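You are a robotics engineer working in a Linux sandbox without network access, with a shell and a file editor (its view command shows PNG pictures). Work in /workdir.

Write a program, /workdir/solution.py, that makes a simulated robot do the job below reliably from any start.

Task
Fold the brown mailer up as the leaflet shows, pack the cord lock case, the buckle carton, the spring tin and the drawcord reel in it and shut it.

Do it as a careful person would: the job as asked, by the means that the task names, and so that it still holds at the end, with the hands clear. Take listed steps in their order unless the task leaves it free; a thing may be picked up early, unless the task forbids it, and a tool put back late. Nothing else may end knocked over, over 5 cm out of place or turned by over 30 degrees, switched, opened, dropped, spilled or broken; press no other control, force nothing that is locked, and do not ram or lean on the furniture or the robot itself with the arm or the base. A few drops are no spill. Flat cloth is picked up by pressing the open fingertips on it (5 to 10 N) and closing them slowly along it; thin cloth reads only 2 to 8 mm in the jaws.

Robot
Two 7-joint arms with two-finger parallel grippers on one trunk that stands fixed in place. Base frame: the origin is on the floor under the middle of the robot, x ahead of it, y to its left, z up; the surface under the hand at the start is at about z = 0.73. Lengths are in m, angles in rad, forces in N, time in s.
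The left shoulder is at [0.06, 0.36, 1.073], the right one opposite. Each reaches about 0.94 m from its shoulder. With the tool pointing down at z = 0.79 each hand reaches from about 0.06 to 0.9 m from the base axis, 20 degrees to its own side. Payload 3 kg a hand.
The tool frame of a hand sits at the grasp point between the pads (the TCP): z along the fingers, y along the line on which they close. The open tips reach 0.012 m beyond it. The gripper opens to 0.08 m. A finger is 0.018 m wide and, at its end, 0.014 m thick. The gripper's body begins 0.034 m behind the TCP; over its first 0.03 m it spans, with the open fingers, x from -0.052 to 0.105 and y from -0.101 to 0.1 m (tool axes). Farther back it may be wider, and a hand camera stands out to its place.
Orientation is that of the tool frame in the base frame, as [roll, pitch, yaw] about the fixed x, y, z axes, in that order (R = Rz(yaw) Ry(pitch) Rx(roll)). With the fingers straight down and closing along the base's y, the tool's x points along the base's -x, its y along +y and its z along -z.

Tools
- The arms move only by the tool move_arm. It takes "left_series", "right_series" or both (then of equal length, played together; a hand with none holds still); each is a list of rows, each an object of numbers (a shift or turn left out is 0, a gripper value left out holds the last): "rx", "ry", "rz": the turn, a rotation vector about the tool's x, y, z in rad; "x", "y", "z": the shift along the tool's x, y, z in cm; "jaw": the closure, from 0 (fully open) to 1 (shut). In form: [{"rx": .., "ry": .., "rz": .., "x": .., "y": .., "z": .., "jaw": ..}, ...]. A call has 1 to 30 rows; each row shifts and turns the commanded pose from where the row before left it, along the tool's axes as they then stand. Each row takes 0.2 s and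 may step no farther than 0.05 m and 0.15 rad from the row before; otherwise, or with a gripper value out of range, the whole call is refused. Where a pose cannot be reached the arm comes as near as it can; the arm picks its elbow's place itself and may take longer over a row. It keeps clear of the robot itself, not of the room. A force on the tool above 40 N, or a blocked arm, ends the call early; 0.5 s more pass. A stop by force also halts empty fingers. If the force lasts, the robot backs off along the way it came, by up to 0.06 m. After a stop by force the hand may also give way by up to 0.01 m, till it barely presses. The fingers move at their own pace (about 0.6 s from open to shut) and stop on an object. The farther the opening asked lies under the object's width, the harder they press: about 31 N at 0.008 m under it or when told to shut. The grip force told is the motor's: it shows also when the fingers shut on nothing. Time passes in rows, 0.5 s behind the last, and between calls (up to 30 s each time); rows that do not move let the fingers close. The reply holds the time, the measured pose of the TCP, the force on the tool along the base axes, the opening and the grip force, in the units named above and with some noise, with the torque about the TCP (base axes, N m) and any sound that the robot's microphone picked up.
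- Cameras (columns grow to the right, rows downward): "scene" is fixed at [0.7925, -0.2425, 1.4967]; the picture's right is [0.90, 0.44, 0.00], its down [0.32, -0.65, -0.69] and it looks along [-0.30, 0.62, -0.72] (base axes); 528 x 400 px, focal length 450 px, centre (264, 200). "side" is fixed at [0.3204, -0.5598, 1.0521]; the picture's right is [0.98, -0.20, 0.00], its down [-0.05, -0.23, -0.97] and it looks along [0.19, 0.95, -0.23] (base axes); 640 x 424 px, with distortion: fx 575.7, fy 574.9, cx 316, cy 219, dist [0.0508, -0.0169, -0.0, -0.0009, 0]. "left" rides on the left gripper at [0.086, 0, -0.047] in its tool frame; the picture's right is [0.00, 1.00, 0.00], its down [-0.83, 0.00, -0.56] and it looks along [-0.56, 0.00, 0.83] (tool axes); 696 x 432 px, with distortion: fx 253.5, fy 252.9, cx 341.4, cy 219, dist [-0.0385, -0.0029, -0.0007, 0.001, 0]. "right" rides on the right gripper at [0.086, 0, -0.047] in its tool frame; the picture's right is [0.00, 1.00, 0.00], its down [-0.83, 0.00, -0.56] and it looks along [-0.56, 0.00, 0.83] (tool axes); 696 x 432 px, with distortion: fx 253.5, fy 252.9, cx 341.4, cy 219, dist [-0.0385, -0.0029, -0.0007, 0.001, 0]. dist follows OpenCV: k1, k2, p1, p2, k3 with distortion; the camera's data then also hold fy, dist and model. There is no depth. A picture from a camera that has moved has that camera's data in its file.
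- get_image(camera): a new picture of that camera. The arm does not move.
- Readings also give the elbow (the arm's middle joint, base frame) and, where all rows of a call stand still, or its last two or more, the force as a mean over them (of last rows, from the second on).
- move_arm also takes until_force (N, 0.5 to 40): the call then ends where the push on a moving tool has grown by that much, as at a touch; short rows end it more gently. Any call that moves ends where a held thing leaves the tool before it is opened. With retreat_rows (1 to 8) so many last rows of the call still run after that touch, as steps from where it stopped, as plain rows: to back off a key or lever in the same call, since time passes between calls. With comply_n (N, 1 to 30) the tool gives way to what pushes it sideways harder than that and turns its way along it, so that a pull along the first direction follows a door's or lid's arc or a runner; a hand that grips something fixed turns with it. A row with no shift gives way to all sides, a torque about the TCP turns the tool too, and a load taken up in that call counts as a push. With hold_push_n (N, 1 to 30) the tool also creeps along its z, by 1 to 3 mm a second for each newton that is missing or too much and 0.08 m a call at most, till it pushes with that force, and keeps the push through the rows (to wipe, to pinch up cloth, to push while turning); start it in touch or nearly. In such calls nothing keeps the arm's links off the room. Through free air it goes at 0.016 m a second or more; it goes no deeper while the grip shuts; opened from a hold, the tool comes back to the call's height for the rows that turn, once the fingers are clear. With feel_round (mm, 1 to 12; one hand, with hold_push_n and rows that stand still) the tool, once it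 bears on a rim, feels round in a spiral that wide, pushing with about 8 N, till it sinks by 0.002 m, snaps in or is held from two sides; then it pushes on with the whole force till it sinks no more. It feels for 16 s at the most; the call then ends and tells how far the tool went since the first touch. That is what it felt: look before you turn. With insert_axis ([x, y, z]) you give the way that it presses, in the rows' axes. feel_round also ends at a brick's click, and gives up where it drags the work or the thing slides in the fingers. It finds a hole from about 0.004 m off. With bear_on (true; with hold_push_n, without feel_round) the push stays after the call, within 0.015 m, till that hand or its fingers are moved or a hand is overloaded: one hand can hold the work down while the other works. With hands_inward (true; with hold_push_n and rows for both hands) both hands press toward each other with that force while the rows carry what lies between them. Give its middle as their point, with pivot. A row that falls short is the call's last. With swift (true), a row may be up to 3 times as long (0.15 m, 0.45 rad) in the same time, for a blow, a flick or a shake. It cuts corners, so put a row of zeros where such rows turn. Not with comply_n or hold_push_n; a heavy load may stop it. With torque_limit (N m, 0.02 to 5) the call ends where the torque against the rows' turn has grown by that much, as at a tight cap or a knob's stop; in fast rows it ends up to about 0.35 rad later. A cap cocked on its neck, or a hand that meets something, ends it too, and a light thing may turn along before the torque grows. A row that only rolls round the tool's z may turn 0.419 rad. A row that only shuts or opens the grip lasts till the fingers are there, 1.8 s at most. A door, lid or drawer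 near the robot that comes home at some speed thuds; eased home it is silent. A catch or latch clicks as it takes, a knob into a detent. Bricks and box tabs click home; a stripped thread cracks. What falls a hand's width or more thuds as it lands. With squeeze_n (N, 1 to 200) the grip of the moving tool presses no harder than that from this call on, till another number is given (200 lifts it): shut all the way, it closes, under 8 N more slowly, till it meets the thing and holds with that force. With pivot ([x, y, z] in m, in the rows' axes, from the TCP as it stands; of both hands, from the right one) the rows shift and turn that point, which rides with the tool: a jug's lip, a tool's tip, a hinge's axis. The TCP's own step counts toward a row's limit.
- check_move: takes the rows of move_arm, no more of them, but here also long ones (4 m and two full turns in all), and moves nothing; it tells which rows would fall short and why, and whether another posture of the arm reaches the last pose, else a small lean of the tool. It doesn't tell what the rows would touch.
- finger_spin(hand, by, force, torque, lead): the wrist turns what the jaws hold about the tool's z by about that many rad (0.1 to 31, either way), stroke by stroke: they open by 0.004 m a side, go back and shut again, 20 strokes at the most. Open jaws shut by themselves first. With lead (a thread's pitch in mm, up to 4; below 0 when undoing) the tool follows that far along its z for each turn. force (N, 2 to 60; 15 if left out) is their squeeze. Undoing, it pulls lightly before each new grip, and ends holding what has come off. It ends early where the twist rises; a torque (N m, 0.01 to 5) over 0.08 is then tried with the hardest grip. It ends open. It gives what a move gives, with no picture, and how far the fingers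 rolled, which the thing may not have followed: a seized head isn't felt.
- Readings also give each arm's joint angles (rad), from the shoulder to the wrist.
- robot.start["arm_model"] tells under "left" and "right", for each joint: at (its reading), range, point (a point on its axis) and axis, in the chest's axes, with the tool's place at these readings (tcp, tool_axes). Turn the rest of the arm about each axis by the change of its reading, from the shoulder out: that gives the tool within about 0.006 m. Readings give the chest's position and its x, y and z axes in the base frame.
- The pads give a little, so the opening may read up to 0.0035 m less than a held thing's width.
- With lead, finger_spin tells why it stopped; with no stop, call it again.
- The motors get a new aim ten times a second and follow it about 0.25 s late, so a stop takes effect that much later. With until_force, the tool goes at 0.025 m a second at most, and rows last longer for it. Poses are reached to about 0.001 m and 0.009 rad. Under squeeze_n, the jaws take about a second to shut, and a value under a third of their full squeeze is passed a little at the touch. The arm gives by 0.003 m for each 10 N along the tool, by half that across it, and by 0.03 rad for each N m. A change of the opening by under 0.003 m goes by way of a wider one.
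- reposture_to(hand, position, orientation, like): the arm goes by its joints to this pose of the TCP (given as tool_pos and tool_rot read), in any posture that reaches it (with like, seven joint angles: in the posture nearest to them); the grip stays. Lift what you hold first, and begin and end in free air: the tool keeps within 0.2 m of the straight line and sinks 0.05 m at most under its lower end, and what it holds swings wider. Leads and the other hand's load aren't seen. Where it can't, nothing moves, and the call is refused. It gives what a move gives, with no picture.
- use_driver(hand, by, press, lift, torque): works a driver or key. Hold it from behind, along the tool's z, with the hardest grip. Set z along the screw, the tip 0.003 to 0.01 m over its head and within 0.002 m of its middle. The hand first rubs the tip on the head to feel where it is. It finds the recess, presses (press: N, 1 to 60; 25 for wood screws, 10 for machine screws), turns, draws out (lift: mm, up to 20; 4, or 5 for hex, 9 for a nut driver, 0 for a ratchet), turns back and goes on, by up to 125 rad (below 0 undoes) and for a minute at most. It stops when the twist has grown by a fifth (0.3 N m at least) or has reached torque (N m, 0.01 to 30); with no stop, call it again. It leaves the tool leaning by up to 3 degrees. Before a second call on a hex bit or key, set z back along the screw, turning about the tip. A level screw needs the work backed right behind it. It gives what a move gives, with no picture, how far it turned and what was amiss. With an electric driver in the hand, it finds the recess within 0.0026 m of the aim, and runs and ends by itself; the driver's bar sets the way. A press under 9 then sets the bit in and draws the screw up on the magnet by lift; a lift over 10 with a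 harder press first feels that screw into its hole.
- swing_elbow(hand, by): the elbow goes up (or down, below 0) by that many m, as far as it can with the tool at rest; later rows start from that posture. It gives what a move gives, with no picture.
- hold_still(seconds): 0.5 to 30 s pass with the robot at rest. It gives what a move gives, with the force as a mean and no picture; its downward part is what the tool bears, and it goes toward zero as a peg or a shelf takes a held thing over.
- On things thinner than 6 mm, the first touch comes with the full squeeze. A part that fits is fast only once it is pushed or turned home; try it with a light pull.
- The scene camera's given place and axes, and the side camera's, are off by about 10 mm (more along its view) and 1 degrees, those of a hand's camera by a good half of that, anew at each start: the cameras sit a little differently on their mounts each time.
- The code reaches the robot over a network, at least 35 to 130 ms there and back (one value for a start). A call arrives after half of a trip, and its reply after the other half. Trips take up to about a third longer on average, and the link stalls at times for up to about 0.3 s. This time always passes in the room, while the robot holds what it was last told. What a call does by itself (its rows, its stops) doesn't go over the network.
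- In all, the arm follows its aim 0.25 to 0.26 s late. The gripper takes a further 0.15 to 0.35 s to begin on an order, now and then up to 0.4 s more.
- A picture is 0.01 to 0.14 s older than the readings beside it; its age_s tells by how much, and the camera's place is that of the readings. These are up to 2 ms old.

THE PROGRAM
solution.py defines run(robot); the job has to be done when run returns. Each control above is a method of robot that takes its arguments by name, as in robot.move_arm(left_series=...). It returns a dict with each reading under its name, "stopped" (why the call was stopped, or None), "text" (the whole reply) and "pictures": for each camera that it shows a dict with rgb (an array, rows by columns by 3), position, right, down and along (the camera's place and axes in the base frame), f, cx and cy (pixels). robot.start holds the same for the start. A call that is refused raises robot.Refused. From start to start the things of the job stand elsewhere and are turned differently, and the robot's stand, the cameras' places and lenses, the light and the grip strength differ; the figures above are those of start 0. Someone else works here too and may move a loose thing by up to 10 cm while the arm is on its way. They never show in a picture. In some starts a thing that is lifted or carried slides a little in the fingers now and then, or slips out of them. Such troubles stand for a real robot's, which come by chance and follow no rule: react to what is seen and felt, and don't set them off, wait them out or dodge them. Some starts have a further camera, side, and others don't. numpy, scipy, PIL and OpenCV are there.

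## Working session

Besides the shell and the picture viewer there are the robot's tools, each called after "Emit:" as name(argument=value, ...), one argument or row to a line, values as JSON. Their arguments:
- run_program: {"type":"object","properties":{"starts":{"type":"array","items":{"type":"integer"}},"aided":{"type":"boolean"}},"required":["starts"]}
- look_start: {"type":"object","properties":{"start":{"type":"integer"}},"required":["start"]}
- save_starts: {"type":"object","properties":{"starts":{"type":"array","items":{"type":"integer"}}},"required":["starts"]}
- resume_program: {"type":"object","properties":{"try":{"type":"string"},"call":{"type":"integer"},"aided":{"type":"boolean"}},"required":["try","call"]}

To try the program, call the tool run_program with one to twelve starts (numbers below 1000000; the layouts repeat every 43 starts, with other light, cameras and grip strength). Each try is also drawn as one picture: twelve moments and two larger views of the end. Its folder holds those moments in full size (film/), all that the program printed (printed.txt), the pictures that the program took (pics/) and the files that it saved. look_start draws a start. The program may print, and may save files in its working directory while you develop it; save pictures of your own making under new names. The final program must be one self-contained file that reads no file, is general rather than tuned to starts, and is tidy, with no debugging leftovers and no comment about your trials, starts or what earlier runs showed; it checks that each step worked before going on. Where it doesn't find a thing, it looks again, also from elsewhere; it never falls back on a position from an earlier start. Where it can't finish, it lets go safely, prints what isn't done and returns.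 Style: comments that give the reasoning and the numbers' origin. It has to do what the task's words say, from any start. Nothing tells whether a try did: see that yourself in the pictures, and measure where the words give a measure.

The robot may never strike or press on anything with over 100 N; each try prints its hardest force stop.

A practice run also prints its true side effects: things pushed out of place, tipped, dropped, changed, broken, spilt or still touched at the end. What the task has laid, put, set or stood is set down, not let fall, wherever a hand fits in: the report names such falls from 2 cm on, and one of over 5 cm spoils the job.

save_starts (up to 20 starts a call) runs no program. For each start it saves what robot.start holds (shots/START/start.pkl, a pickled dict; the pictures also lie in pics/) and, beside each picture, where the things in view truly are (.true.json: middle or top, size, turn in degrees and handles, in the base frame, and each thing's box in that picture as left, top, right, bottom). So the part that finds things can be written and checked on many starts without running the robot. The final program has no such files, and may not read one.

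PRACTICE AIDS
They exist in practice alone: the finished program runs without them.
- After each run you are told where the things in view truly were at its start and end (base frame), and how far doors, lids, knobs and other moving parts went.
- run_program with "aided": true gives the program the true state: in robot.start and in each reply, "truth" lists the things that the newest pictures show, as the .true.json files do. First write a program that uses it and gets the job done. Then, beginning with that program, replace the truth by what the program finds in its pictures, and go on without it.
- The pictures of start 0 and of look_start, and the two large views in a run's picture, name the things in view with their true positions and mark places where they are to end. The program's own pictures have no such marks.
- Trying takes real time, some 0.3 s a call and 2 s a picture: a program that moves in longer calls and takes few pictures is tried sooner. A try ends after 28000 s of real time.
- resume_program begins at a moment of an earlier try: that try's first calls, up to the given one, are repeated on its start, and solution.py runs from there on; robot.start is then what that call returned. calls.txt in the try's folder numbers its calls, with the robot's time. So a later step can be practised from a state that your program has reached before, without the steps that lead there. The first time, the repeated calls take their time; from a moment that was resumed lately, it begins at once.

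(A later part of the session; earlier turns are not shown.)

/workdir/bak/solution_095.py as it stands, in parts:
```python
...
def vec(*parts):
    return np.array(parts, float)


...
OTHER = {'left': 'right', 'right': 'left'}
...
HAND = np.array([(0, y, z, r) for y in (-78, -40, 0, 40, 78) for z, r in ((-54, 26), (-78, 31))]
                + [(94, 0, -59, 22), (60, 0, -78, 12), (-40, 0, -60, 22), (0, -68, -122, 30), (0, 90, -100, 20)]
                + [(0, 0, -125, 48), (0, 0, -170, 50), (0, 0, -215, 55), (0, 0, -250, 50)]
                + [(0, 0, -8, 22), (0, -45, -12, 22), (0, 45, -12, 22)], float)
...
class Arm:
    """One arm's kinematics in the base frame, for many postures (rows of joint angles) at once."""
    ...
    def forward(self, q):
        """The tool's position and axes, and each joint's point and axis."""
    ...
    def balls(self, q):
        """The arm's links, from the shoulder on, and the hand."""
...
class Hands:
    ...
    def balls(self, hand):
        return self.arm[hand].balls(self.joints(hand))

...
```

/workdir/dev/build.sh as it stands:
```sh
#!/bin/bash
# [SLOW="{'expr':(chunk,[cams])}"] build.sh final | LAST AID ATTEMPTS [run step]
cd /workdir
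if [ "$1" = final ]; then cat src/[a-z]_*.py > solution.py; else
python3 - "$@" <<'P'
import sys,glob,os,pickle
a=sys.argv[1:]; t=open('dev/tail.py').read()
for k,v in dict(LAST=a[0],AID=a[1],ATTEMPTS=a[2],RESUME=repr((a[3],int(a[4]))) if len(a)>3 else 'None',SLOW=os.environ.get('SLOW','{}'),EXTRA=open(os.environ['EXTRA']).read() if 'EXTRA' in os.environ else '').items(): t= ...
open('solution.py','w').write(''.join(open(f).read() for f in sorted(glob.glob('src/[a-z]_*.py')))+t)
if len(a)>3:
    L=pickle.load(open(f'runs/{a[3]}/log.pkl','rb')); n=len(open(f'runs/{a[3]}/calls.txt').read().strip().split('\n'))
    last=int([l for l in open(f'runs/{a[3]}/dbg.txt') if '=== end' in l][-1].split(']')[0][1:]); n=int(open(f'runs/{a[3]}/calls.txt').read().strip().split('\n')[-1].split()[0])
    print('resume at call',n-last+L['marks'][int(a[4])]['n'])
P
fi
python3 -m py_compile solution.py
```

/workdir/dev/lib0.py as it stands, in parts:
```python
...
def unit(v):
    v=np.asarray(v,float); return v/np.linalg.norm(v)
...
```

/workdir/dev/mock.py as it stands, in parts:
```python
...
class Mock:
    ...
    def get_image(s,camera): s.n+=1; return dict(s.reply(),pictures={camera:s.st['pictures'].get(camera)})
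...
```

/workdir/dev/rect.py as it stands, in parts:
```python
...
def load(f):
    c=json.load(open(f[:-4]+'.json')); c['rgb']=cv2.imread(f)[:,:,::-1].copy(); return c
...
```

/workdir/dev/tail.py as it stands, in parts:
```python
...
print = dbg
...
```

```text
truly, at the end (base frame, m): brown mailer middle [0.533, 0.082, 0.731], turned -87.0 degrees; cord lock case middle [0.559, 0.104, 0.744], turned 93.0 degrees; brown mailer inside top [0.537, 0.082, 0.733], turned -87.0 degrees; buckle carton middle [0.513, 0.041, 0.743], turned 93.0 degrees; spring tin middle [0.562, 0.038, 0.743], turned -58.0 degrees; drawcord reel middle [0.506, 0.112, 0.743], turned -127.0 degrees; brown mailer left wall top middle [0.528, 0.172, 0.79], turned to 88.2 degrees (shut 90.0, open 0.0); brown mailer right wall top middle [0.538, -0.009, 0.79], turned to 81.6 degrees (shut 90.0, open 0.0); brown mailer left lid wing middle [0.53, 0.162, 0.767], turned to 93.3 degrees (shut 90.0, open 0.0); brown mailer left outer wall middle [0.528, 0.175, 0.761], turned to 89.5 degrees (shut 90.0, open 0.0); brown mailer right lid wing middle [0.539, 0.001, 0.767], turned to 92.8 degrees (shut 90.0, open 0.0); brown mailer right outer wall middle [0.538, -0.012, 0.761], turned to 89.6 degrees (shut 90.0, open 0.0); brown mailer left inner wall middle [0.528, 0.168, 0.761], turned to 91.1 degrees (shut 90.0, open 0.0); brown mailer right inner wall middle [0.538, -0.005, 0.762], turned to 97.6 degrees (shut 90.0, open 0.0); brown mailer right front ear middle [0.507, -0.01, 0.759], turned to 89.5 degrees (shut 90.0, open 0.0); brown mailer left back ear middle [0.559, 0.173, 0.759], turned to 89.5 degrees (shut 90.0, open 0.0)
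truly, parts that move: brown mailer left outer wall turns from 90 (shut) to 0 (open) degrees: -0 at the start, -0 to 90.4 on the way, 89.5 at the end; brown mailer left wall top turns from 90 (shut) to 0 (open) degrees: 0 at the start, 0 to 91.2 on the way, 88.2 at the end; brown mailer left front ear turns from 90 (shut) to 0 (open) degrees: -0 at the start, -0.3 to 90 on the way, 89.5 at the end; brown mailer left inner wall turns from 90 (shut) to 0 (open) degrees: 0 at the start, 0 to 109.6 on the way, 91.1 at the end; brown mailer left back ear turns from 90 (shut) to 0 (open) degrees: 0 at the start, -0.1 to 146.7 on the way, 89.5 at the end; brown mailer front wall turns from 90 (shut) to 0 (open) degrees: 0 at the start, 0 to 124.7 on the way, 89.2 at the end; brown mailer back wall turns from 90 (shut) to 0 (open) degrees: -0 at the start, -0 to 91.3 on the way, 89.4 at the end; brown mailer tuck flap turns from 90 (shut) to 0 (open) degrees: -0 at the start, -1.9 to 108.9 on the way, 87.6 at the end
folding in the left ears: the left outer wall stands at 1 degrees
folding in the right ears: the mailer does not look as it should
packing the spring tin: the spring tin is not in the jaws
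The mailer is folded, packed and shut.

start 274: the program ran to its end; ended at 694 s after 369 calls; force stops 0; side effects: none; picture: runs/097_start274/film.png
truly, at the start (base frame, m): brown mailer middle [0.457, 0.111, 0.731], turned 151.0 degrees; cord lock case middle [0.507, 0.41, 0.741], turned 21.0 degrees; brown mailer inside top [0.455, 0.107, 0.733], turned 151.0 degrees; buckle carton middle [0.689, 0.282, 0.74], turned -110.0 degrees; spring tin middle [0.518, 0.323, 0.74], turned 32.0 degrees; drawcord reel middle [0.599, 0.362, 0.74], turned -98.0 degrees; brown mailer back wall middle [0.416, 0.037, 0.731], turned to -0.0 degrees (shut 90.0, open 0.0); brown mailer left outer wall middle [0.564, 0.051, 0.731], turned to -0.0 degrees (shut 90.0, open 0.0); brown mailer left back ear middle [0.516, -0.018, 0.731], turned to 0.0 degrees (shut 90.0, open 0.0); brown mailer right front ear middle [0.398, 0.239, 0.731], turned to -0.0 degrees (shut 90.0, open 0.0); brown mailer left wall top middle [0.592, 0.035, 0.731], turned to 0.0 degrees (shut 90.0, open 0.0); brown mailer front wall middle [0.498, 0.184, 0.731], turned to 0.0 degrees (shut 90.0, open 0.0); brown mailer left front ear middle [0.598, 0.127, 0.731], turned to -0.0 degrees (shut 90.0, open 0.0); brown mailer lid middle [0.375, -0.036, 0.731], turned to -0.0 degrees (shut 90.0, open 0.0); brown mailer left inner wall middle [0.62, 0.019, 0.731], turned to 0.0 degrees (shut 90.0, open 0.0); brown mailer left lid wing middle [0.465, -0.087, 0.731], turned to 0.0 degrees (shut 90.0, open 0.0)
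truly, at the end (base frame, m): brown mailer middle [0.482, 0.04, 0.731], turned -89.0 degrees; cord lock case middle [0.509, 0.063, 0.744], turned 91.0 degrees; brown mailer inside top [0.486, 0.04, 0.733], turned -89.0 degrees; buckle carton middle [0.46, -0.001, 0.743], turned -89.0 degrees; spring tin middle [0.51, -0.002, 0.743], turned 102.0 degrees; drawcord reel middle [0.454, 0.073, 0.743], turned -127.0 degrees; brown mailer left wall top middle [0.48, 0.13, 0.79], turned to 89.0 degrees (shut 90.0, open 0.0); brown mailer right wall top middle [0.483, -0.05, 0.79], turned to 87.2 degrees (shut 90.0, open 0.0); brown mailer left lid wing middle [0.481, 0.121, 0.768], turned to 92.4 degrees (shut 90.0, open 0.0); brown mailer left outer wall middle [0.48, 0.133, 0.761], turned to 89.5 degrees (shut 90.0, open 0.0); brown mailer left inner wall middle [0.48, 0.126, 0.761], turned to 90.3 degrees (shut 90.0, open 0.0); brown mailer left front ear middle [0.449, 0.129, 0.76], turned to 89.5 degrees (shut 90.0, open 0.0); brown mailer left back ear middle [0.511, 0.131, 0.759], turned to 89.5 degrees (shut 90.0, open 0.0); brown mailer right lid wing middle [0.484, -0.041, 0.768], turned to 93.5 degrees (shut 90.0, open 0.0); brown mailer right outer wall middle [0.483, -0.054, 0.761], turned to 89.5 degrees (shut 90.0, open 0.0); brown mailer right inner wall middle [0.483, -0.047, 0.761], turned to 92.0 degrees (shut 90.0, open 0.0)
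truly, parts that move: brown mailer back wall turns from 90 (shut) to 0 (open) degrees: -0 at the start, -0 to 91.3 on the way, 90 at the end; brown mailer left outer wall turns from 90 (shut) to 0 (open) degrees: -0 at the start, -0 to 90.4 on the way, 89.5 at the end; brown mailer left back ear turns from 90 (shut) to 0 (open) degrees: 0 at the start, 0 to 144.6 on the way, 89.5 at the end; brown mailer right front ear turns from 90 (shut) to 0 (open) degrees: -0 at the start, -0 to 94.4 on the way, 89.5 at the end; brown mailer left wall top turns from 90 (shut) to 0 (open) degrees: 0 at the start, 0 to 89.6 on the way, 89 at the end; brown mailer front wall turns from 90 (shut) to 0 (open) degrees: 0 at the start, 0 to 124.5 on the way, 89 at the end; brown mailer left front ear turns from 90 (shut) to 0 (open) degrees: -0 at the start, -0 to 90 on the way, 89.5 at the end; brown mailer lid turns from 90 (shut) to 0 (open) degrees: -0 at the start, -0.6 to 90 on the way, 89.9 at the end
The mailer is folded, packed and shut.
```

```bash
cd /workdir; sed -n 14,50p runs/097_start263/calls.txt | cut -c1-150 | paste -sd'|' ; ls runs/097_start263/pics | grep png | sed -n 5,30p | paste -sd' '; ls runs/097_start263/film | paste -sd' '; cat dev/tail.py | head -80; dev/build.sh 2 0 8
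```

```text
14 25.0 s get_image|15 31.4 s reposture_to|16 32.6 s move_arm|17 32.7 s get_image|18 34.0 s move_arm|19 36.2 s move_arm|20 38.3 s move_arm|21 39.7 s move_arm|22 41.9 s move_arm|23 43.3 s move_arm|24 44.4 s move_arm|25 45.9 s move_arm|26 51.8 s reposture_to|27 52.9 s move_arm|28 53.0 s get_image|29 54.2 s move_arm|30 56.4 s move_arm|31 58.1 s move_arm|32 59.5 s move_arm|33 62.1 s move_arm|34 63.5 s move_arm|35 64.7 s move_arm|36 66.1 s move_arm|37 72.0 s reposture_to|38 72.1 s get_image|39 73.7 s move_arm|40 74.7 s move_arm|41 75.9 s move_arm|42 77.2 s move_arm|43 78.4 s move_arm|44 79.2 s move_arm|45 82.6 s reposture_to|46 85.0 s reposture_to|47 86.9 s move_arm|48 88.7 s move_arm|49 90.0 s move_arm|50 91.4 s move_arm
001_left.png 002_right.png 005_right.png 007_right.png 010_right.png 012_left.png 015_left.png 017_left.png 021_left.png 035_left.png 048_right.png 069_left.png 070_right.png 073_left.png 082_right.png 099_right.png 106_right.png 115_right.png 119_left.png 124_right.png 139_right.png 141_right.png 149_left.png 159_right.png 165_right.png 174_left.png
00_0s.png 01_31s.png 02_72s.png 03_97s.png 04_150s.png 05_193s.png 06_279s.png 07_349s.png 08_485s.png 09_598s.png 10_780s.png 11_826s.png


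# ================= DEV ONLY =================
import pickle, time, json, os, sys, linecache
SLOW = __SLOW__
np.set_printoptions(precision=1, suppress=True, linewidth=200)
LAST = __LAST__
RESUME = __RESUME__
AID = __AID__
TN = {'front wall': 'front', 'back wall': 'back', 'tuck flap': 'tuck', 'left lid wing': 'left wing', 'right lid wing': 'right wing'}
AB = {'base': 'R', 'front': 'F', 'back': 'B', 'lid': 'L', 'tuck': 'T'}
for s_ in ('left', 'right'):
    for a_, b_ in (('outer wall', 'O'), ('wall top', 'P'), ('inner wall', 'I'), ('front ear', 'fe'), ('back ear', 'be'), ('wing', 'W')): AB[s_ + ' ' + a_] = s_[0] + b_
DBG = []
def dbg(*a): DBG.append(' '.join(map(str, a)))
_print = print
print = dbg
class Count:
    def __init__(s, robot): s._r = robot; s.n = 0; s.Refused = robot.Refused; s.start = robot.start; s.T = {}; s.fresh = set(); s.note(robot.start); s.clock = 0
    def note(s, r):
        t = r.get('truth') or []; t = t['things'] if isinstance(t, dict) else t
        s.T.update({x['name']: x for x in t}); s.fresh = {x['name'] for x in t}; s.clock = float((re.search(r'(?:clock|time)\D{0,4}([\d.]+)', r.get('text', '')) or [0, s.__dict__.get('clock', 0)])[1])
    def __getattr__(s, name):
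        def call(**kw):
            s.n += 1; r = getattr(s._r, name)(**kw); s.note(r)
            notes = [l for l in r['text'].split('\n') if l and not l.startswith(('clock', 'left_', 'right_', 'chest', 'left joints allow', 'right joints allow', 'stopped', 'stops so far', 'picture'))]
            hard = [l for l in notes if l.startswith('hardest press')]
            if hard == s.__dict__.get('hard', []): notes = [l for l in notes if l not in hard]
            elif hard: s.hard = hard
            if notes and name != 'get_image': dbg(f'[{s.n}] NOTE', notes)
            if r.get('stopped'): dbg(f'[{s.n}] STOP', r['stopped'][:150])
            return r
        return call
    def true(s):
        m = s.T.get('brown mailer')
        if not m: return None
        st = {'x': m['centre'][0] * 1000, 'y': m['centre'][1] * 1000, 'yaw': m['yaw'], 'base': m['tilt']}
        for n, t in s.T.items():
            k = TN.get(n[13:], n[13:])
            if 'now' in t and k in AB: st[k] = t['now']
        return st
_Bot = Bot
class Bot(_Bot):
    def say(s, *a): dbg(f'[{s.robot.n}]', *a)
    def angles(s, hand):
        t = s.robot.true()
        if not t: return ''
        m = s.robot.T['brown mailer']; R, o = s.frame[hand]; d = R.T @ (np.array(m['centre']) * 1000 - o)
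        return ' '.join(f"{AB[k]}={v:.0f}{'' if any(TN.get(n[13:], n[13:]) == k for n in s.robot.fresh) else '?'}" for k, v in t.items() if k in AB and k != 'base' and abs(v) > 2.5) + f" M({d[0]:.0f},{d[1]:.0f},{d[2]:.0f}) y{wrap(m['yaw'] - np.degrees(np.arctan2(R[1, 0], R[0, 0]))):.0f} t{m['tilt']}"
    def together(s, ways, *a, **kw):
        f = sys._getframe(1)
        while f.f_code.co_name in ('go', 'grip', 'shift', 'rise', 'together'): f = f.f_back
        src = linecache.getline('solution.py', f.f_lineno).strip(); n = len(next(iter(ways.values())))
        for key, (chunk, cams) in SLOW.items():
            if not kw.pop('whole', 0) and n > chunk and eval(key, {'fn': f.f_code.co_name, 'src': src, 'n': n, **f.f_locals}):
                for i in range(0, n, chunk):
                    s.together({h: w[i:i + chunk] for h, w in ways.items()}, *a, **kw)
                    for c in cams: s.robot.get_image(camera=c); s.say("      pic", s.angles("left"))
                return
        try: super().together(ways, *a, **kw)
        finally:
            for h in ways: s.say('   ', f'{f.f_code.co_name}:{f.f_lineno}', h[0], np.round(s.pose(h)[0]).astype(int), 'e', s.short(h), 'F', s.force(h), 'w', round(s.width(h), 1), '|', s.angles(h), 'q', np.array2string(s.joints(h)[0], precision=2))
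    def swing(s, hand, way, leave_room=None):
        s.lastplan = None
        try: super().swing(hand, way, leave_room)
        except Exception: s.say('   swing FAILED', hand, s.lastplan and s.lastplan[1], s.joints(hand)); raise
        q, c = s.lastplan
        s.say('   swing', hand[0], f'cost {c:.1f}', q[0], '' if np.abs(q[0] - s.joints(hand)[0]).max() < 0.15 else f'DIFFERS {s.joints(hand)[0]}')
    def plan(s, *a):
        s.lastplan = super().plan(*a); return s.lastplan
    def shot(s, hand, picture=None):
        picture = s.robot.get_image(camera=hand)['pictures'][hand]
        s.taken.append(dict(n=s.robot.n, hand=hand, reply={k: v for k, v in s.reply.items() if k.startswith(('left', 'right'))}, true=s.robot.true(), things={k: v for k, v in s.robot.T.items() if k in ITEMS}))
        return super().shot(hand, picture)
    def report(s, t, share, prior, doubt, hands):
        e = {k: wrap(s.state.get(k, 0) - t.get(k, 0)) if k not in 'xy' else s.state[k] - t[k] for k in s.state}
        d = rot(Z, -t['yaw']) @ vec(e['x'], e['y'], 0)
        s.say('LOOK', ''.join(h[0] for h in hands), f"{share:.2f} err({d[0]:.1f},{d[1]:.1f}) {e['yaw']:.1f}", ' '.join(f'{AB[k]}{s.state[k]:.0f}({e[k]:+.0f})' for k in e if k in AB and (abs(e[k]) > 2.5 or k in doubt)))
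        return e, d
    def look(s, hands, doubt=None):
```

Emit:
run_program(
  starts=[263],
)

```text
start 263: the program ran to its end; ended at 128 s after 65 calls; force stops 0; side effects: none; picture: runs/098_start263/film.png
truly, at the start (base frame, m): brown mailer middle [0.419, 0.108, 0.731], turned -68.0 degrees; cord lock case middle [0.624, 0.379, 0.741], turned -35.0 degrees; brown mailer inside top [0.423, 0.11, 0.733], turned -68.0 degrees; buckle carton middle [0.571, 0.492, 0.74], turned 54.0 degrees; spring tin middle [0.387, 0.368, 0.74], turned 53.0 degrees; drawcord reel middle [0.531, 0.365, 0.74], turned 25.0 degrees; brown mailer right outer wall middle [0.466, -0.005, 0.731], turned to -0.0 degrees (shut 90.0, open 0.0); brown mailer right back ear middle [0.54, 0.034, 0.731], turned to 0.0 degrees (shut 90.0, open 0.0); brown mailer right wall top middle [0.479, -0.035, 0.731], turned to 0.0 degrees (shut 90.0, open 0.0); brown mailer back wall middle [0.498, 0.141, 0.731], turned to -0.0 degrees (shut 90.0, open 0.0); brown mailer right inner wall middle [0.491, -0.064, 0.731], turned to 0.0 degrees (shut 90.0, open 0.0); brown mailer right front ear middle [0.386, -0.029, 0.731], turned to -0.0 degrees (shut 90.0, open 0.0); brown mailer right lid wing middle [0.614, 0.077, 0.731], turned to 0.0 degrees (shut 90.0, open 0.0); brown mailer front wall middle [0.342, 0.076, 0.731], turned to 0.0 degrees (shut 90.0, open 0.0); brown mailer lid middle [0.574, 0.172, 0.731], turned to -0.0 degrees (shut 90.0, open 0.0); liner ring middle [0.425, -0.165, 0.75], turned -90.0 degrees
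truly, at the end (base frame, m): brown mailer middle [0.422, 0.109, 0.732], turned -68.0 degrees; cord lock case middle [0.624, 0.379, 0.741], turned -35.0 degrees; brown mailer inside top [0.425, 0.111, 0.733], turned -68.0 degrees; buckle carton middle [0.571, 0.492, 0.74], turned 54.0 degrees; spring tin middle [0.379, 0.403, 0.74], turned 113.0 degrees; drawcord reel middle [0.455, 0.499, 0.74], turned -50.0 degrees; brown mailer back wall middle [0.5, 0.142, 0.732], turned to -0.0 degrees (shut 90.0, open 0.0); brown mailer right back ear middle [0.542, 0.035, 0.732], turned to 0.1 degrees (shut 90.0, open 0.0); brown mailer lid middle [0.576, 0.173, 0.731], turned to 0.0 degrees (shut 90.0, open 0.0); brown mailer right outer wall middle [0.469, -0.004, 0.732], turned to 0.5 degrees (shut 90.0, open 0.0); brown mailer right lid wing middle [0.617, 0.078, 0.732], turned to 0.1 degrees (shut 90.0, open 0.0); brown mailer front wall middle [0.355, 0.081, 0.755], turned to 53.5 degrees (shut 90.0, open 0.0); brown mailer right front ear middle [0.399, -0.024, 0.754], turned to 0.0 degrees (shut 90.0, open 0.0); brown mailer right wall top middle [0.481, -0.034, 0.732], turned to -0.0 degrees (shut 90.0, open 0.0); brown mailer left back ear middle [0.455, 0.247, 0.732], turned to 0.0 degrees (shut 90.0, open 0.0); brown mailer right inner wall middle [0.493, -0.063, 0.732], turned to -0.0 degrees (shut 90.0, open 0.0)
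truly, parts that move: brown mailer right outer wall turns from 90 (shut) to 0 (open) degrees: -0 at the start, -0 to 0.6 on the way, 0.5 at the end; brown mailer right back ear turns from 90 (shut) to 0 (open) degrees: 0 at the start, 0 to 0.1 on the way, 0.1 at the end; brown mailer right wall top turns from 90 (shut) to 0 (open) degrees: 0 at the start, 0 to 0 on the way, -0 at the end; brown mailer back wall turns from 90 (shut) to 0 (open) degrees: -0 at the start, -0 to 1.7 on the way, -0 at the end; brown mailer right inner wall turns from 90 (shut) to 0 (open) degrees: 0 at the start, 0 to 0 on the way, -0 at the end; brown mailer right front ear turns from 90 (shut) to 0 (open) degrees: -0 at the start, -0 to -0 on the way, 0 at the end; brown mailer right lid wing turns from 90 (shut) to 0 (open) degrees: 0 at the start, 0 to 0.1 on the way, 0.1 at the end; brown mailer front wall turns from 90 (shut) to 0 (open) degrees: 0 at the start, 0 to 97 on the way, 53.5 at the end
[65] === end t=128 real 69
```

```bash
cd /workdir; dev/build.sh final; grep -n "swing\|===\|NOTE" runs/098_start263/dbg.txt | sed -n 8,30p | cut -c1-170; grep "raise_front" runs/098_start263/dbg.txt | head -5 | cut -c1-190; echo; sed -n 45,76p runs/097_start263/calls.txt | sed 's/ s / /; s/move_arm/m/' | paste -sd'|'; echo; sed -n 37,65p runs/098_start263/calls.txt | sed 's/ s / /; s/move_arm/m/'| paste -sd'|'; python3 - <<'E'
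import json,glob
for r in ('097','098'):
    for f in sorted(glob.glob(f'/workdir/runs/{r}_start263/pics/0[3-8]*.json')):
        j=json.load(open(f)); print(r,f[-14:],[round(x,2) for x in j['position']],[round(x,2) for x in j['along']])
E
```

```text
13:[14] === 1 making room t=24 real 14
14:[15]    swing l cost 9.7 [-1.  -0.8  1.1  2.9  0.9  0.9 -0.2] 
25:[26]    swing l cost 2.8 [ 1.5  0.6 -1.6  2.4  0.8  0.9 -0.9] 
36:[36] === 2 raising the front wall t=65 real 29
37:[37]    swing r cost 3.5 [-0.2  0.8  1.2  1.9 -0.8  1.  -2.2] 
45:[46]    swing l cost 9.0 [ 0.5 -0.2  0.5  2.6  0.1  0.6 -2. ] 
59:[63]    swing l cost 4.3 [-0.4 -0.8  0.   2.2  0.   1.7 -0.4] 
62:[65] === end t=128 real 69 
[40]     raise_front:1579 r [35 40 23] e [-0.6  1.   0.7] F [-0.   0.8  0.7] w 79.8 |  q [ 0.19  1.29  0.89  1.24 -0.57  1.56 -2.47]
[41]     raise_front:1580 r [35 40 14] e [-1.1  0.   4.4] F [ 1.  -4.6 10.2] w 79.8 |  q [ 0.18  1.28  0.88  1.28 -0.58  1.51 -2.46]
[44]     raise_front:1583 r [35 39  7] e [-1.2  1.7 10.9] F [ 3.5 -7.2 26.3] w 79.8 |  q [ 0.18  1.28  0.88  1.28 -0.58  1.51 -2.46]
[49]     raise_front:1585 l [  35 -135   33] e [-1.3 -0.3 -1.2] F [-0.3  0.5 -0.4] w 0.0 |  q [ 0.65  0.39  0.18  2.6  -0.61  0.18 -1.47]
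[57]     raise_front:1589 l [ 35 -58  47] e [ 1.1 -2.  -0.5] F [-1.7 -5.2  0.9] w 0.0 |  q [ 1.1   0.39 -0.32  2.5  -1.2   0.31 -0.78]

45 82.6 reposture_to|46 85.0 reposture_to|47 86.9 m|48 88.7 m|49 90.0 m|50 91.4 m|51 93.4 m|52 97.2 reposture_to|53 99.0 reposture_to|54 101.2 reposture_to|55 101.3 get_image|56 101.4 get_image|57 106.0 reposture_to|58 106.0 get_image|59 107.7 m|60 108.7 m|61 109.8 m|62 111.2 m|63 112.0 m|64 114.9 reposture_to|65 117.5 reposture_to|66 117.6 get_image|67 119.0 m|68 120.2 m|69 121.4 m|70 124.0 m|71 130.5 m|72 131.3 m|73 133.9 m|74 135.8 m|75 140.8 m|76 144.4 hold_still

37 70.9 reposture_to|38 71.0 get_image|39 72.6 m|40 73.6 m|41 74.7 m|42 76.1 m|43 77.3 m|44 78.1 m|45 82.9 reposture_to|46 86.0 reposture_to|47 86.1 get_image|48 88.0 m|49 88.8 m|50 90.0 m|51 92.6 m|52 93.3 m|53 100.0 m|54 100.7 m|55 103.5 m|56 106.0 m|57 111.0 m|58 114.6 hold_still|59 117.2 m|60 118.8 m|61 118.8 get_image|62 121.1 reposture_to|63 124.4 reposture_to|64 126.4 m|65 128.1 m
097 /035_left.json [0.45, 0.39, 0.91] [0.54, -0.14, -0.83]
097 048_right.json [0.55, 0.12, 0.98] [-0.52, -0.22, -0.82]
097 /069_left.json [0.48, 0.42, 1.09] [-0.0, -0.56, -0.83]
097 070_right.json [0.48, -0.15, 1.09] [-0.0, 0.56, -0.83]
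097 /073_left.json [0.52, 0.19, 0.98] [-0.52, -0.22, -0.83]
097 082_right.json [0.29, 0.2, 0.98] [-0.48, -0.29, -0.83]
098 /035_left.json [0.45, 0.39, 0.91] [0.54, -0.14, -0.83]
098 048_right.json [0.55, 0.12, 0.98] [-0.52, -0.21, -0.82]
098 /059_left.json [0.39, 0.04, 0.98] [-0.55, -0.14, -0.83]
098 /078_left.json [0.38, 0.05, 0.98] [-0.52, -0.22, -0.83]
```

```bash
cd /workdir; python3 - <<'E'
import cv2,numpy as np
d='runs/097_start263/'
ims=[cv2.resize(cv2.imread(d+f),(528,360)) for f in ('film/02_72s.png','film/03_97s.png','pics/048_right.png','pics/069_left.png')]
cv2.imwrite('/tmp/m0.png',np.vstack([np.hstack(ims[:2]),np.hstack(ims[2:])]))
E
```

```text
(no output)
```

View /tmp/m0.png

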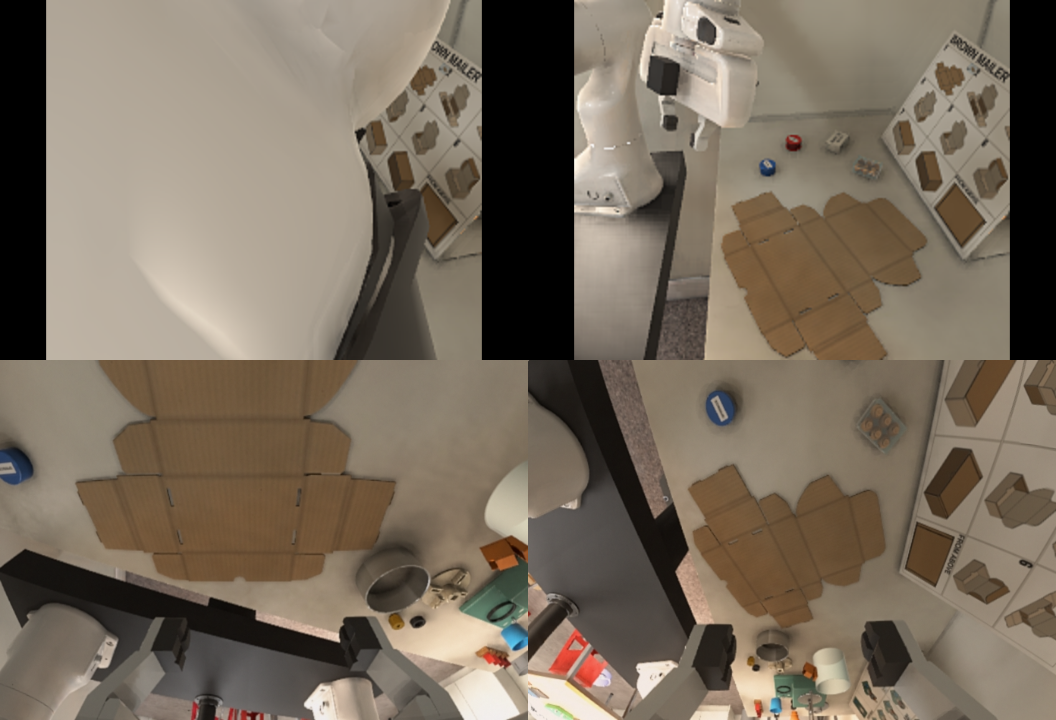

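```bash
cd /workdir; cat > solution.py <<'E'
import pickle
def run(robot):
    s=robot.start
    pickle.dump({k:v for k,v in s.items() if k!='pictures'},open('st.pkl','wb'))
    print(s['left_joint angles'],s['right_joint angles'],s.get('stopped'))
    robot.get_image(camera='side'); robot.get_image(camera='left')
E
```

```text
(no output)
```

Emit:
resume_program(
  try="097_start263",
  call=45,
)

```text
start 263: the program ran to its end; ended at 83 s after 2 calls; force stops 0; side effects: sample box is still touched; sample box lid is still touched; picture: runs/099_start263/film.png
truly, at the start (base frame, m): brown mailer middle [0.419, 0.108, 0.731], turned -68.0 degrees; cord lock case middle [0.624, 0.379, 0.741], turned -35.0 degrees; brown mailer inside top [0.423, 0.11, 0.733], turned -68.0 degrees; buckle carton middle [0.571, 0.492, 0.74], turned 54.0 degrees; spring tin middle [0.387, 0.368, 0.74], turned 53.0 degrees; drawcord reel middle [0.531, 0.365, 0.74], turned 25.0 degrees; brown mailer right outer wall middle [0.466, -0.005, 0.731], turned to -0.0 degrees (shut 90.0, open 0.0); brown mailer right back ear middle [0.54, 0.034, 0.731], turned to 0.0 degrees (shut 90.0, open 0.0); brown mailer right wall top middle [0.479, -0.035, 0.731], turned to 0.0 degrees (shut 90.0, open 0.0); brown mailer back wall middle [0.498, 0.141, 0.731], turned to -0.0 degrees (shut 90.0, open 0.0); brown mailer right inner wall middle [0.491, -0.064, 0.731], turned to 0.0 degrees (shut 90.0, open 0.0); brown mailer right front ear middle [0.386, -0.029, 0.731], turned to -0.0 degrees (shut 90.0, open 0.0); brown mailer right lid wing middle [0.614, 0.077, 0.731], turned to 0.0 degrees (shut 90.0, open 0.0); brown mailer front wall middle [0.342,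 0.076, 0.731], turned to 0.0 degrees (shut 90.0, open 0.0); brown mailer lid middle [0.574, 0.172, 0.731], turned to -0.0 degrees (shut 90.0, open 0.0); liner ring middle [0.425, -0.165, 0.75], turned -90.0 degrees
truly, at the end (base frame, m): brown mailer middle [0.42, 0.109, 0.731], turned -68.0 degrees; cord lock case middle [0.624, 0.379, 0.741], turned -35.0 degrees; brown mailer inside top [0.424, 0.111, 0.733], turned -68.0 degrees; buckle carton middle [0.571, 0.492, 0.74], turned 54.0 degrees; drawcord reel middle [0.454, 0.499, 0.74], turned -50.0 degrees; brown mailer back wall middle [0.498, 0.141, 0.731], turned to -0.0 degrees (shut 90.0, open 0.0); brown mailer right back ear middle [0.54, 0.035, 0.732], turned to 0.1 degrees (shut 90.0, open 0.0); brown mailer right outer wall middle [0.467, -0.004, 0.731], turned to 0.0 degrees (shut 90.0, open 0.0); brown mailer right wall top middle [0.479, -0.034, 0.732], turned to -0.0 degrees (shut 90.0, open 0.0); brown mailer front wall middle [0.342, 0.077, 0.732], turned to -0.0 degrees (shut 90.0, open 0.0); brown mailer lid middle [0.575, 0.173, 0.731], turned to 0.0 degrees (shut 90.0, open 0.0); brown mailer right front ear middle [0.387, -0.028, 0.732], turned to 0.0 degrees (shut 90.0, open 0.0); brown mailer right lid wing middle [0.615, 0.078, 0.732], turned to 0.1 degrees (shut 90.0, open 0.0); brown mailer right inner wall middle [0.491, -0.064, 0.732], turned to -0.0 degrees (shut 90.0, open 0.0); brown mailer left back ear middle [0.453, 0.246, 0.732], turned to 0.0 degrees (shut 90.0, open 0.0); brown mailer left outer wall middle [0.373, 0.222, 0.732], turned to 0.0 degrees (shut 90.0, open 0.0)
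truly, parts that move: brown mailer right outer wall turns from 90 (shut) to 0 (open) degrees: -0 at the start, -0 to -0 on the way, 0 at the end; brown mailer right back ear turns from 90 (shut) to 0 (open) degrees: 0 at the start, 0 to 0.1 on the way, 0.1 at the end; brown mailer right wall top turns from 90 (shut) to 0 (open) degrees: 0 at the start, 0 to 0 on the way, -0 at the end; brown mailer back wall turns from 90 (shut) to 0 (open) degrees: -0 at the start, -0 to -0 on the way, -0 at the end; brown mailer right inner wall turns from 90 (shut) to 0 (open) degrees: 0 at the start, 0 to 0 on the way, -0 at the end; brown mailer right front ear turns from 90 (shut) to 0 (open) degrees: -0 at the start, -0 to -0 on the way, 0 at the end; brown mailer right lid wing turns from 90 (shut) to 0 (open) degrees: 0 at the start, 0 to 0.1 on the way, 0.1 at the end; brown mailer front wall turns from 90 (shut) to 0 (open) degrees: 0 at the start, 0 to 0 on the way, -0 at the end
[1.244, -0.485, -0.97, 2.203, 0.967, 1.503, -1.777] [0.182, 1.285, 0.881, 1.281, -0.585, 1.51, -2.457] None
```

Emit:
resume_program(
  try="097_start263",
  call=46,
)

```text
start 263: the program ran to its end; ended at 85 s after 2 calls; force stops 1, the hardest at 40 N; side effects: sample box is still touched; sample box lid is still touched; picture: runs/100_start263/film.png
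truly, at the start (base frame, m): brown mailer middle [0.419, 0.108, 0.731], turned -68.0 degrees; cord lock case middle [0.624, 0.379, 0.741], turned -35.0 degrees; brown mailer inside top [0.423, 0.11, 0.733], turned -68.0 degrees; buckle carton middle [0.571, 0.492, 0.74], turned 54.0 degrees; spring tin middle [0.387, 0.368, 0.74], turned 53.0 degrees; drawcord reel middle [0.531, 0.365, 0.74], turned 25.0 degrees; brown mailer right outer wall middle [0.466, -0.005, 0.731], turned to -0.0 degrees (shut 90.0, open 0.0); brown mailer right back ear middle [0.54, 0.034, 0.731], turned to 0.0 degrees (shut 90.0, open 0.0); brown mailer right wall top middle [0.479, -0.035, 0.731], turned to 0.0 degrees (shut 90.0, open 0.0); brown mailer back wall middle [0.498, 0.141, 0.731], turned to -0.0 degrees (shut 90.0, open 0.0); brown mailer right inner wall middle [0.491, -0.064, 0.731], turned to 0.0 degrees (shut 90.0, open 0.0); brown mailer right front ear middle [0.386, -0.029, 0.731], turned to -0.0 degrees (shut 90.0, open 0.0); brown mailer right lid wing middle [0.614, 0.077, 0.731], turned to 0.0 degrees (shut 90.0, open 0.0); brown mailer front wall middle [0.342, 0.076, 0.731], turned to 0.0 degrees (shut 90.0, open 0.0); brown mailer lid middle [0.574, 0.172, 0.731], turned to -0.0 degrees (shut 90.0, open 0.0); liner ring middle [0.425, -0.165, 0.75], turned -90.0 degrees
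truly, at the end (base frame, m): brown mailer middle [0.42, 0.111, 0.731], turned -67.0 degrees; cord lock case middle [0.624, 0.379, 0.741], turned -35.0 degrees; brown mailer inside top [0.424, 0.112, 0.733], turned -67.0 degrees; buckle carton middle [0.571, 0.492, 0.74], turned 54.0 degrees; drawcord reel middle [0.454, 0.499, 0.74], turned -50.0 degrees; brown mailer back wall middle [0.498, 0.143, 0.731], turned to -0.0 degrees (shut 90.0, open 0.0); brown mailer right back ear middle [0.541, 0.037, 0.732], turned to 0.1 degrees (shut 90.0, open 0.0); brown mailer right outer wall middle [0.467, -0.002, 0.732], turned to 0.0 degrees (shut 90.0, open 0.0); brown mailer right wall top middle [0.479, -0.032, 0.732], turned to -0.0 degrees (shut 90.0, open 0.0); brown mailer front wall middle [0.342, 0.079, 0.732], turned to 0.0 degrees (shut 90.0, open 0.0); brown mailer lid middle [0.575, 0.175, 0.731], turned to 0.0 degrees (shut 90.0, open 0.0); brown mailer right lid wing middle [0.615, 0.08, 0.732], turned to 0.2 degrees (shut 90.0, open 0.0); brown mailer right front ear middle [0.387, -0.027, 0.732], turned to 0.0 degrees (shut 90.0, open 0.0); brown mailer right inner wall middle [0.492, -0.061, 0.732], turned to -0.0 degrees (shut 90.0, open 0.0); brown mailer left back ear middle [0.453, 0.248, 0.732], turned to 0.1 degrees (shut 90.0, open 0.0); brown mailer left outer wall middle [0.373, 0.224, 0.732], turned to 0.0 degrees (shut 90.0, open 0.0)
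truly, parts that move: brown mailer right outer wall turns from 90 (shut) to 0 (open) degrees: -0 at the start, -0 to -0 on the way, 0 at the end; brown mailer right back ear turns from 90 (shut) to 0 (open) degrees: 0 at the start, 0 to 0.1 on the way, 0.1 at the end; brown mailer right wall top turns from 90 (shut) to 0 (open) degrees: 0 at the start, 0 to 0 on the way, -0 at the end; brown mailer back wall turns from 90 (shut) to 0 (open) degrees: -0 at the start, -0 to -0 on the way, -0 at the end; brown mailer right inner wall turns from 90 (shut) to 0 (open) degrees: 0 at the start, 0 to 0 on the way, -0 at the end; brown mailer right front ear turns from 90 (shut) to 0 (open) degrees: -0 at the start, -0 to -0 on the way, 0 at the end; brown mailer right lid wing turns from 90 (shut) to 0 (open) degrees: 0 at the start, 0 to 0.2 on the way, 0.2 at the end; brown mailer front wall turns from 90 (shut) to 0 (open) degrees: 0 at the start, 0 to 0 on the way, 0 at the end
[0.771, -0.284, -0.068, 2.452, 0.442, 1.042, -1.979] [0.178, 1.279, 0.881, 1.288, -0.59, 1.499, -2.457] stopped (left hand): the force on the tool passed its limit at 40 N (the readings are from after the stop) (hand on the other arm); the commanded pose is now the measured one
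```

```bash
cd /workdir; dev/build.sh final; cmp solution.py bak/solution_095.py && echo restored; cat > dev/k263.py <<'E'
import sys,pickle,numpy as np
sys.path.insert(0,'/workdir')
from solution import *
np.set_printoptions(precision=2,suppress=True,linewidth=170)
s=pickle.load(open('/workdir/runs/100_start263/st.pkl','rb'))
arm={h:Arm(s['arm_model'][h],s['chest position'],s['chest axes']) for h in OTHER}
qr=vec(0.182,1.285,0.881,1.281,-0.585,1.51,-2.457)[None]
via=vec(1.244,-0.485,-0.97,2.203,0.967,1.503,-1.777); stop=np.array(s['left_joint angles'])
oth=arm['right'].balls(qr)
for t in (0,.4,.7,.85,1,1.15,1.3,1.45,1.6):
    q=(via+t*(stop-via))[None]; c,r=arm['left'].balls(q)
    g=np.linalg.norm(c[0][:,None]-oth[0][0],axis=2)-r[:,None]-oth[1]
    i,j=np.unravel_index(g.argmin(),g.shape)
    print(t,q[0],'gap',round(g.min()),'left ball',i,HAND[i-17] if i>=17 else '','right ball',j,arm['left'].forward(q)[0][0].round())
E
python3 dev/k263.py; ls runs/100_start263/pics | grep png | tail -4
```

```text
restored
0 [ 1.24 -0.48 -0.97  2.2   0.97  1.5  -1.78] gap 156 left ball 27 [ 94.   0. -59.  22.] right ball 13 [ 439.  122. 1260.]
0.4 [ 1.05 -0.4  -0.61  2.3   0.76  1.32 -1.86] gap 103 left ball 38 [  0.  45. -12.  22.] right ball 15 [ 399.   68. 1180.]
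0.7 [ 0.91 -0.34 -0.34  2.38  0.6   1.18 -1.92] gap 53 left ball 38 [  0.  45. -12.  22.] right ball 15 [ 376.   45. 1115.]
0.85 [ 0.84 -0.31 -0.2   2.41  0.52  1.11 -1.95] gap 38 left ball 38 [  0.  45. -12.  22.] right ball 15 [ 365.   38. 1082.]
1 [ 0.77 -0.28 -0.07  2.45  0.44  1.04 -1.98] gap 31 left ball 25 [  0.  78. -54.  26.] right ball 15 [ 354.   33. 1051.]
1.15 [ 0.7  -0.25  0.07  2.49  0.36  0.97 -2.01] gap 27 left ball 27 [ 94.   0. -59.  22.] right ball 15 [ 343.   30. 1020.]
1.3 [ 0.63 -0.22  0.2   2.53  0.28  0.9  -2.04] gap 16 left ball 27 [ 94.   0. -59.  22.] right ball 15 [330.  27. 992.]
1.45 [ 0.56 -0.19  0.34  2.56  0.21  0.83 -2.07] gap 14 left ball 27 [ 94.   0. -59.  22.] right ball 15 [316.  24. 965.]
1.6 [ 0.49 -0.16  0.47  2.6   0.13  0.77 -2.1 ] gap 26 left ball 27 [ 94.   0. -59.  22.] right ball 15 [300.  21. 939.]
061_side.png
062_left.png
```

```bash
cd /workdir; python3 - <<'E'
import cv2,numpy as np,glob
d='runs/100_start263/'
fs=[d+'pics/061_side.png',d+'pics/062_left.png']
ims=[cv2.resize(cv2.imread(f),(640,424)) for f in fs]
cv2.imwrite('/tmp/m0.png',np.hstack(ims))
E
python3 - <<'E'
import pickle
s=pickle.load(open('/workdir/runs/100_start263/st.pkl','rb'))
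print(s['text'][:1100])
E
```

```text
clock: 85.0
left_tool_pos: [0.3538, 0.0332, 1.0511]
left_tool_rot: [3.094, 0.395, 0.684]
left_ft_force: [-5.6, 10.8, 7.3]
left_ft_torque: [-0.73, -0.89, 0.7]
left_width: 0.0564
left_finger_force: 0.1
left_joint angles: [0.771, -0.284, -0.068, 2.452, 0.442, 1.042, -1.979]
left_elbow: [0.0569, 0.3706, 1.3985]
right_tool_pos: [0.4713, 0.0917, 0.7481]
right_tool_rot: [3.141, 0.618, 0.391]
right_ft_force: [-2.3, 2.5, 6.9]
right_ft_torque: [0.21, -0.65, 0.32]
right_width: 0.0798
right_finger_force: 0.1
right_joint angles: [0.178, 1.279, 0.881, 1.288, -0.59, 1.499, -2.457]
right_elbow: [0.3569, -0.243, 1.1118]
the right forearm leant on something, up to 20 N
chest position: [0.0002, -0.0, 1.0729]
chest axes: [[1.0, 0.0, -0.0001], [0.0, 1.0, 0.0], [0.0001, 0.0, 1.0]]
stops so far: 1, the hardest at 40 N
stopped (left hand): the force on the tool passed its limit at 40 N (the readings are from after the stop) (hand on the other arm); the commanded pose is now the measured one
```

View /tmp/m0.png

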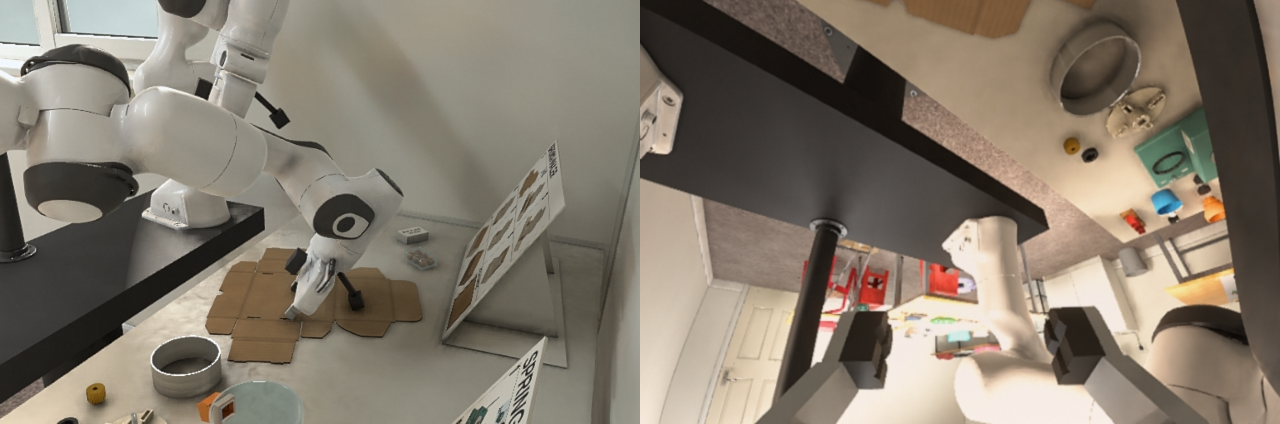

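```bash
cd /workdir; cat >> dev/k263.py <<'E'
print('--- contact line')
F,T=np.array(s['left_ft_force']),np.array(s['left_ft_torque'])
p,R=[x[0] for x in arm['left'].forward(stop[None])[:2]]
_,_,P,D=[x[0] for x in arm['right'].forward(np.array([s['right_joint angles']]))]
fore=D[4]*np.sign(D[4]@(P[5]-P[3])); B=np.array([-fore,D[5],np.cross(fore,D[5])])
for t in (-60,-40,-20,0,20):
    r=np.cross(F,T)/(F@F)*1000+t*unit(F)
    print(t,'tool',(R.T@r).round(),'forearm back/aside/third',(B@(p+r-P[5])).round())
print('normal in forearm axes',B@unit(F))
E
python3 dev/k263.py | sed -n '/contact/,$p'; cat dev/allm.sh; grep -h "leant on\|other arm" runs/0[7-9]*/dbg.txt runs/0[7-9]*/printed.txt 2>/dev/null | sed -E 's/^\[[0-9]+\] //; s/[0-9]+/N/g' | cut -c1-130 | sort | uniq -c | sort -rn | head -8
```

```text
--- contact line
-60 tool [ 23. 102. -41.] forearm back/aside/third [164.  84.  18.]
-40 tool [ 23.  86. -52.] forearm back/aside/third [159. 102.  26.]
-20 tool [ 22.  70. -64.] forearm back/aside/third [154. 120.  34.]
0 tool [ 21.  53. -76.] forearm back/aside/third [149. 137.  42.]
20 tool [ 20.  37. -87.] forearm back/aside/third [145. 155.  49.]
normal in forearm axes [-0.23  0.89  0.39]
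#!/bin/bash
cd /workdir/dev; S=${1:-1}; (python3 mock2.py $(seq 0 $((2*S)) 42) > /tmp/ma.txt 2>&1 &  python3 mock2.py $(seq $S $((2*S)) 42) > /tmp/mb.txt 2>&1; wait); cat /tmp/ma.txt /tmp/mb.txt | sort -n
      3 NOTE ['the left forearm leant on something, up to N N']
      3 NOTE ['the left forearm leant on something, up to N N', 'hardest press of base, trunk or arm so far: N N']
      3 NOTE ['right hand out of reach, approached as far as the arm can: row N (row N: the arm would meet the other arm; short by N.N m a
      2 NOTE ['the right forearm leant on something, up to N N']
      2 NOTE ['the left wrist leant on something, up to N N']
      1 raising the front wall: stopped (left hand): the force on the tool passed its limit at N N (the readings are from after the stop) 
      1 STOP stopped in row N (left hand): the arm was blocked (arm near the other arm); the commanded pose is now the measured one
      1 NOTE ['left hand out of reach, approached as far as the arm can: row N (row N: the arm would meet the other arm; short by N.N m an
```

```bash
cd /workdir; cat > dev/k263b.py <<'E'
import sys,pickle,json,glob,numpy as np
sys.path.insert(0,'/workdir')
from solution import *
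s=pickle.load(open('/workdir/runs/100_start263/st.pkl','rb'))
arm={h:Arm(s['arm_model'][h],s['chest position'],s['chest axes']) for h in OTHER}
q=vec(0.2,0.3,0.1,2,0.3,1,0)[None]
print('same axes on both arms:',np.abs(arm['left'].forward(q)[3]-arm['right'].forward(q)[3]).max().round(3))
tiles=[]
for f in sorted(glob.glob('/workdir/shots/*/start.pkl')):
    s=pickle.load(open(f,'rb'))
    for h in OTHER:
        a=Arm(s['arm_model'][h],s['chest position'],s['chest axes'])
        _,_,P,D=[x[0] for x in a.forward(np.array([s[h+'_joint angles']]))]
        fore=D[4]*np.sign(D[4]@(P[5]-P[3]))
        for cam in ('scene','side'):
            c=s['pictures'].get(cam)
            if not c: continue
            def px(p):
                l=(p-np.array(c['position'])*1000)@np.column_stack([c['right'],c['down'],c['along']]); return vec(c['cx'],c['cy'])+c['f']*l[:2]/l[2],l[2]
            m,z=px(P[5]-110*fore); H,W=c['rgb'].shape[:2]
            if z>250 and 40<m[0]<W-40 and 30<m[1]<H-30:
                im=cv2.cvtColor(np.uint8(c['rgb']),cv2.COLOR_RGB2BGR)
                for b,sd,r,col in ((170,-55,50,(0,0,255)),(170,55,50,(0,200,0)),(100,-55,45,(0,0,255)),(100,55,45,(0,200,0)),(0,-55,55,(0,0,255)),(0,55,55,(0,200,0))):
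                    u,d=px(P[5]-b*fore+sd*D[5]); cv2.circle(im,tuple(np.int32(u).tolist()),int(r*c['f']/d),col,1)
                view=abs(unit(P[5]-np.array(c['position'])*1000)@D[5])
                tiles.append((view,h,cv2.resize(im,(440,333))))
tiles.sort(key=lambda t:t[0]); print([(round(t[0],2),t[1]) for t in tiles[:6]])
cv2.imwrite('/tmp/m0.png',np.hstack([t[2] for t in tiles[:3]]))
E
python3 dev/k263b.py
```

```text
same axes on both arms: 2.0
[(np.float64(0.11), 'right'), (np.float64(0.28), 'right'), (np.float64(0.34), 'right'), (np.float64(0.37), 'right'), (np.float64(0.38), 'right'), (np.float64(0.38), 'right')]
```

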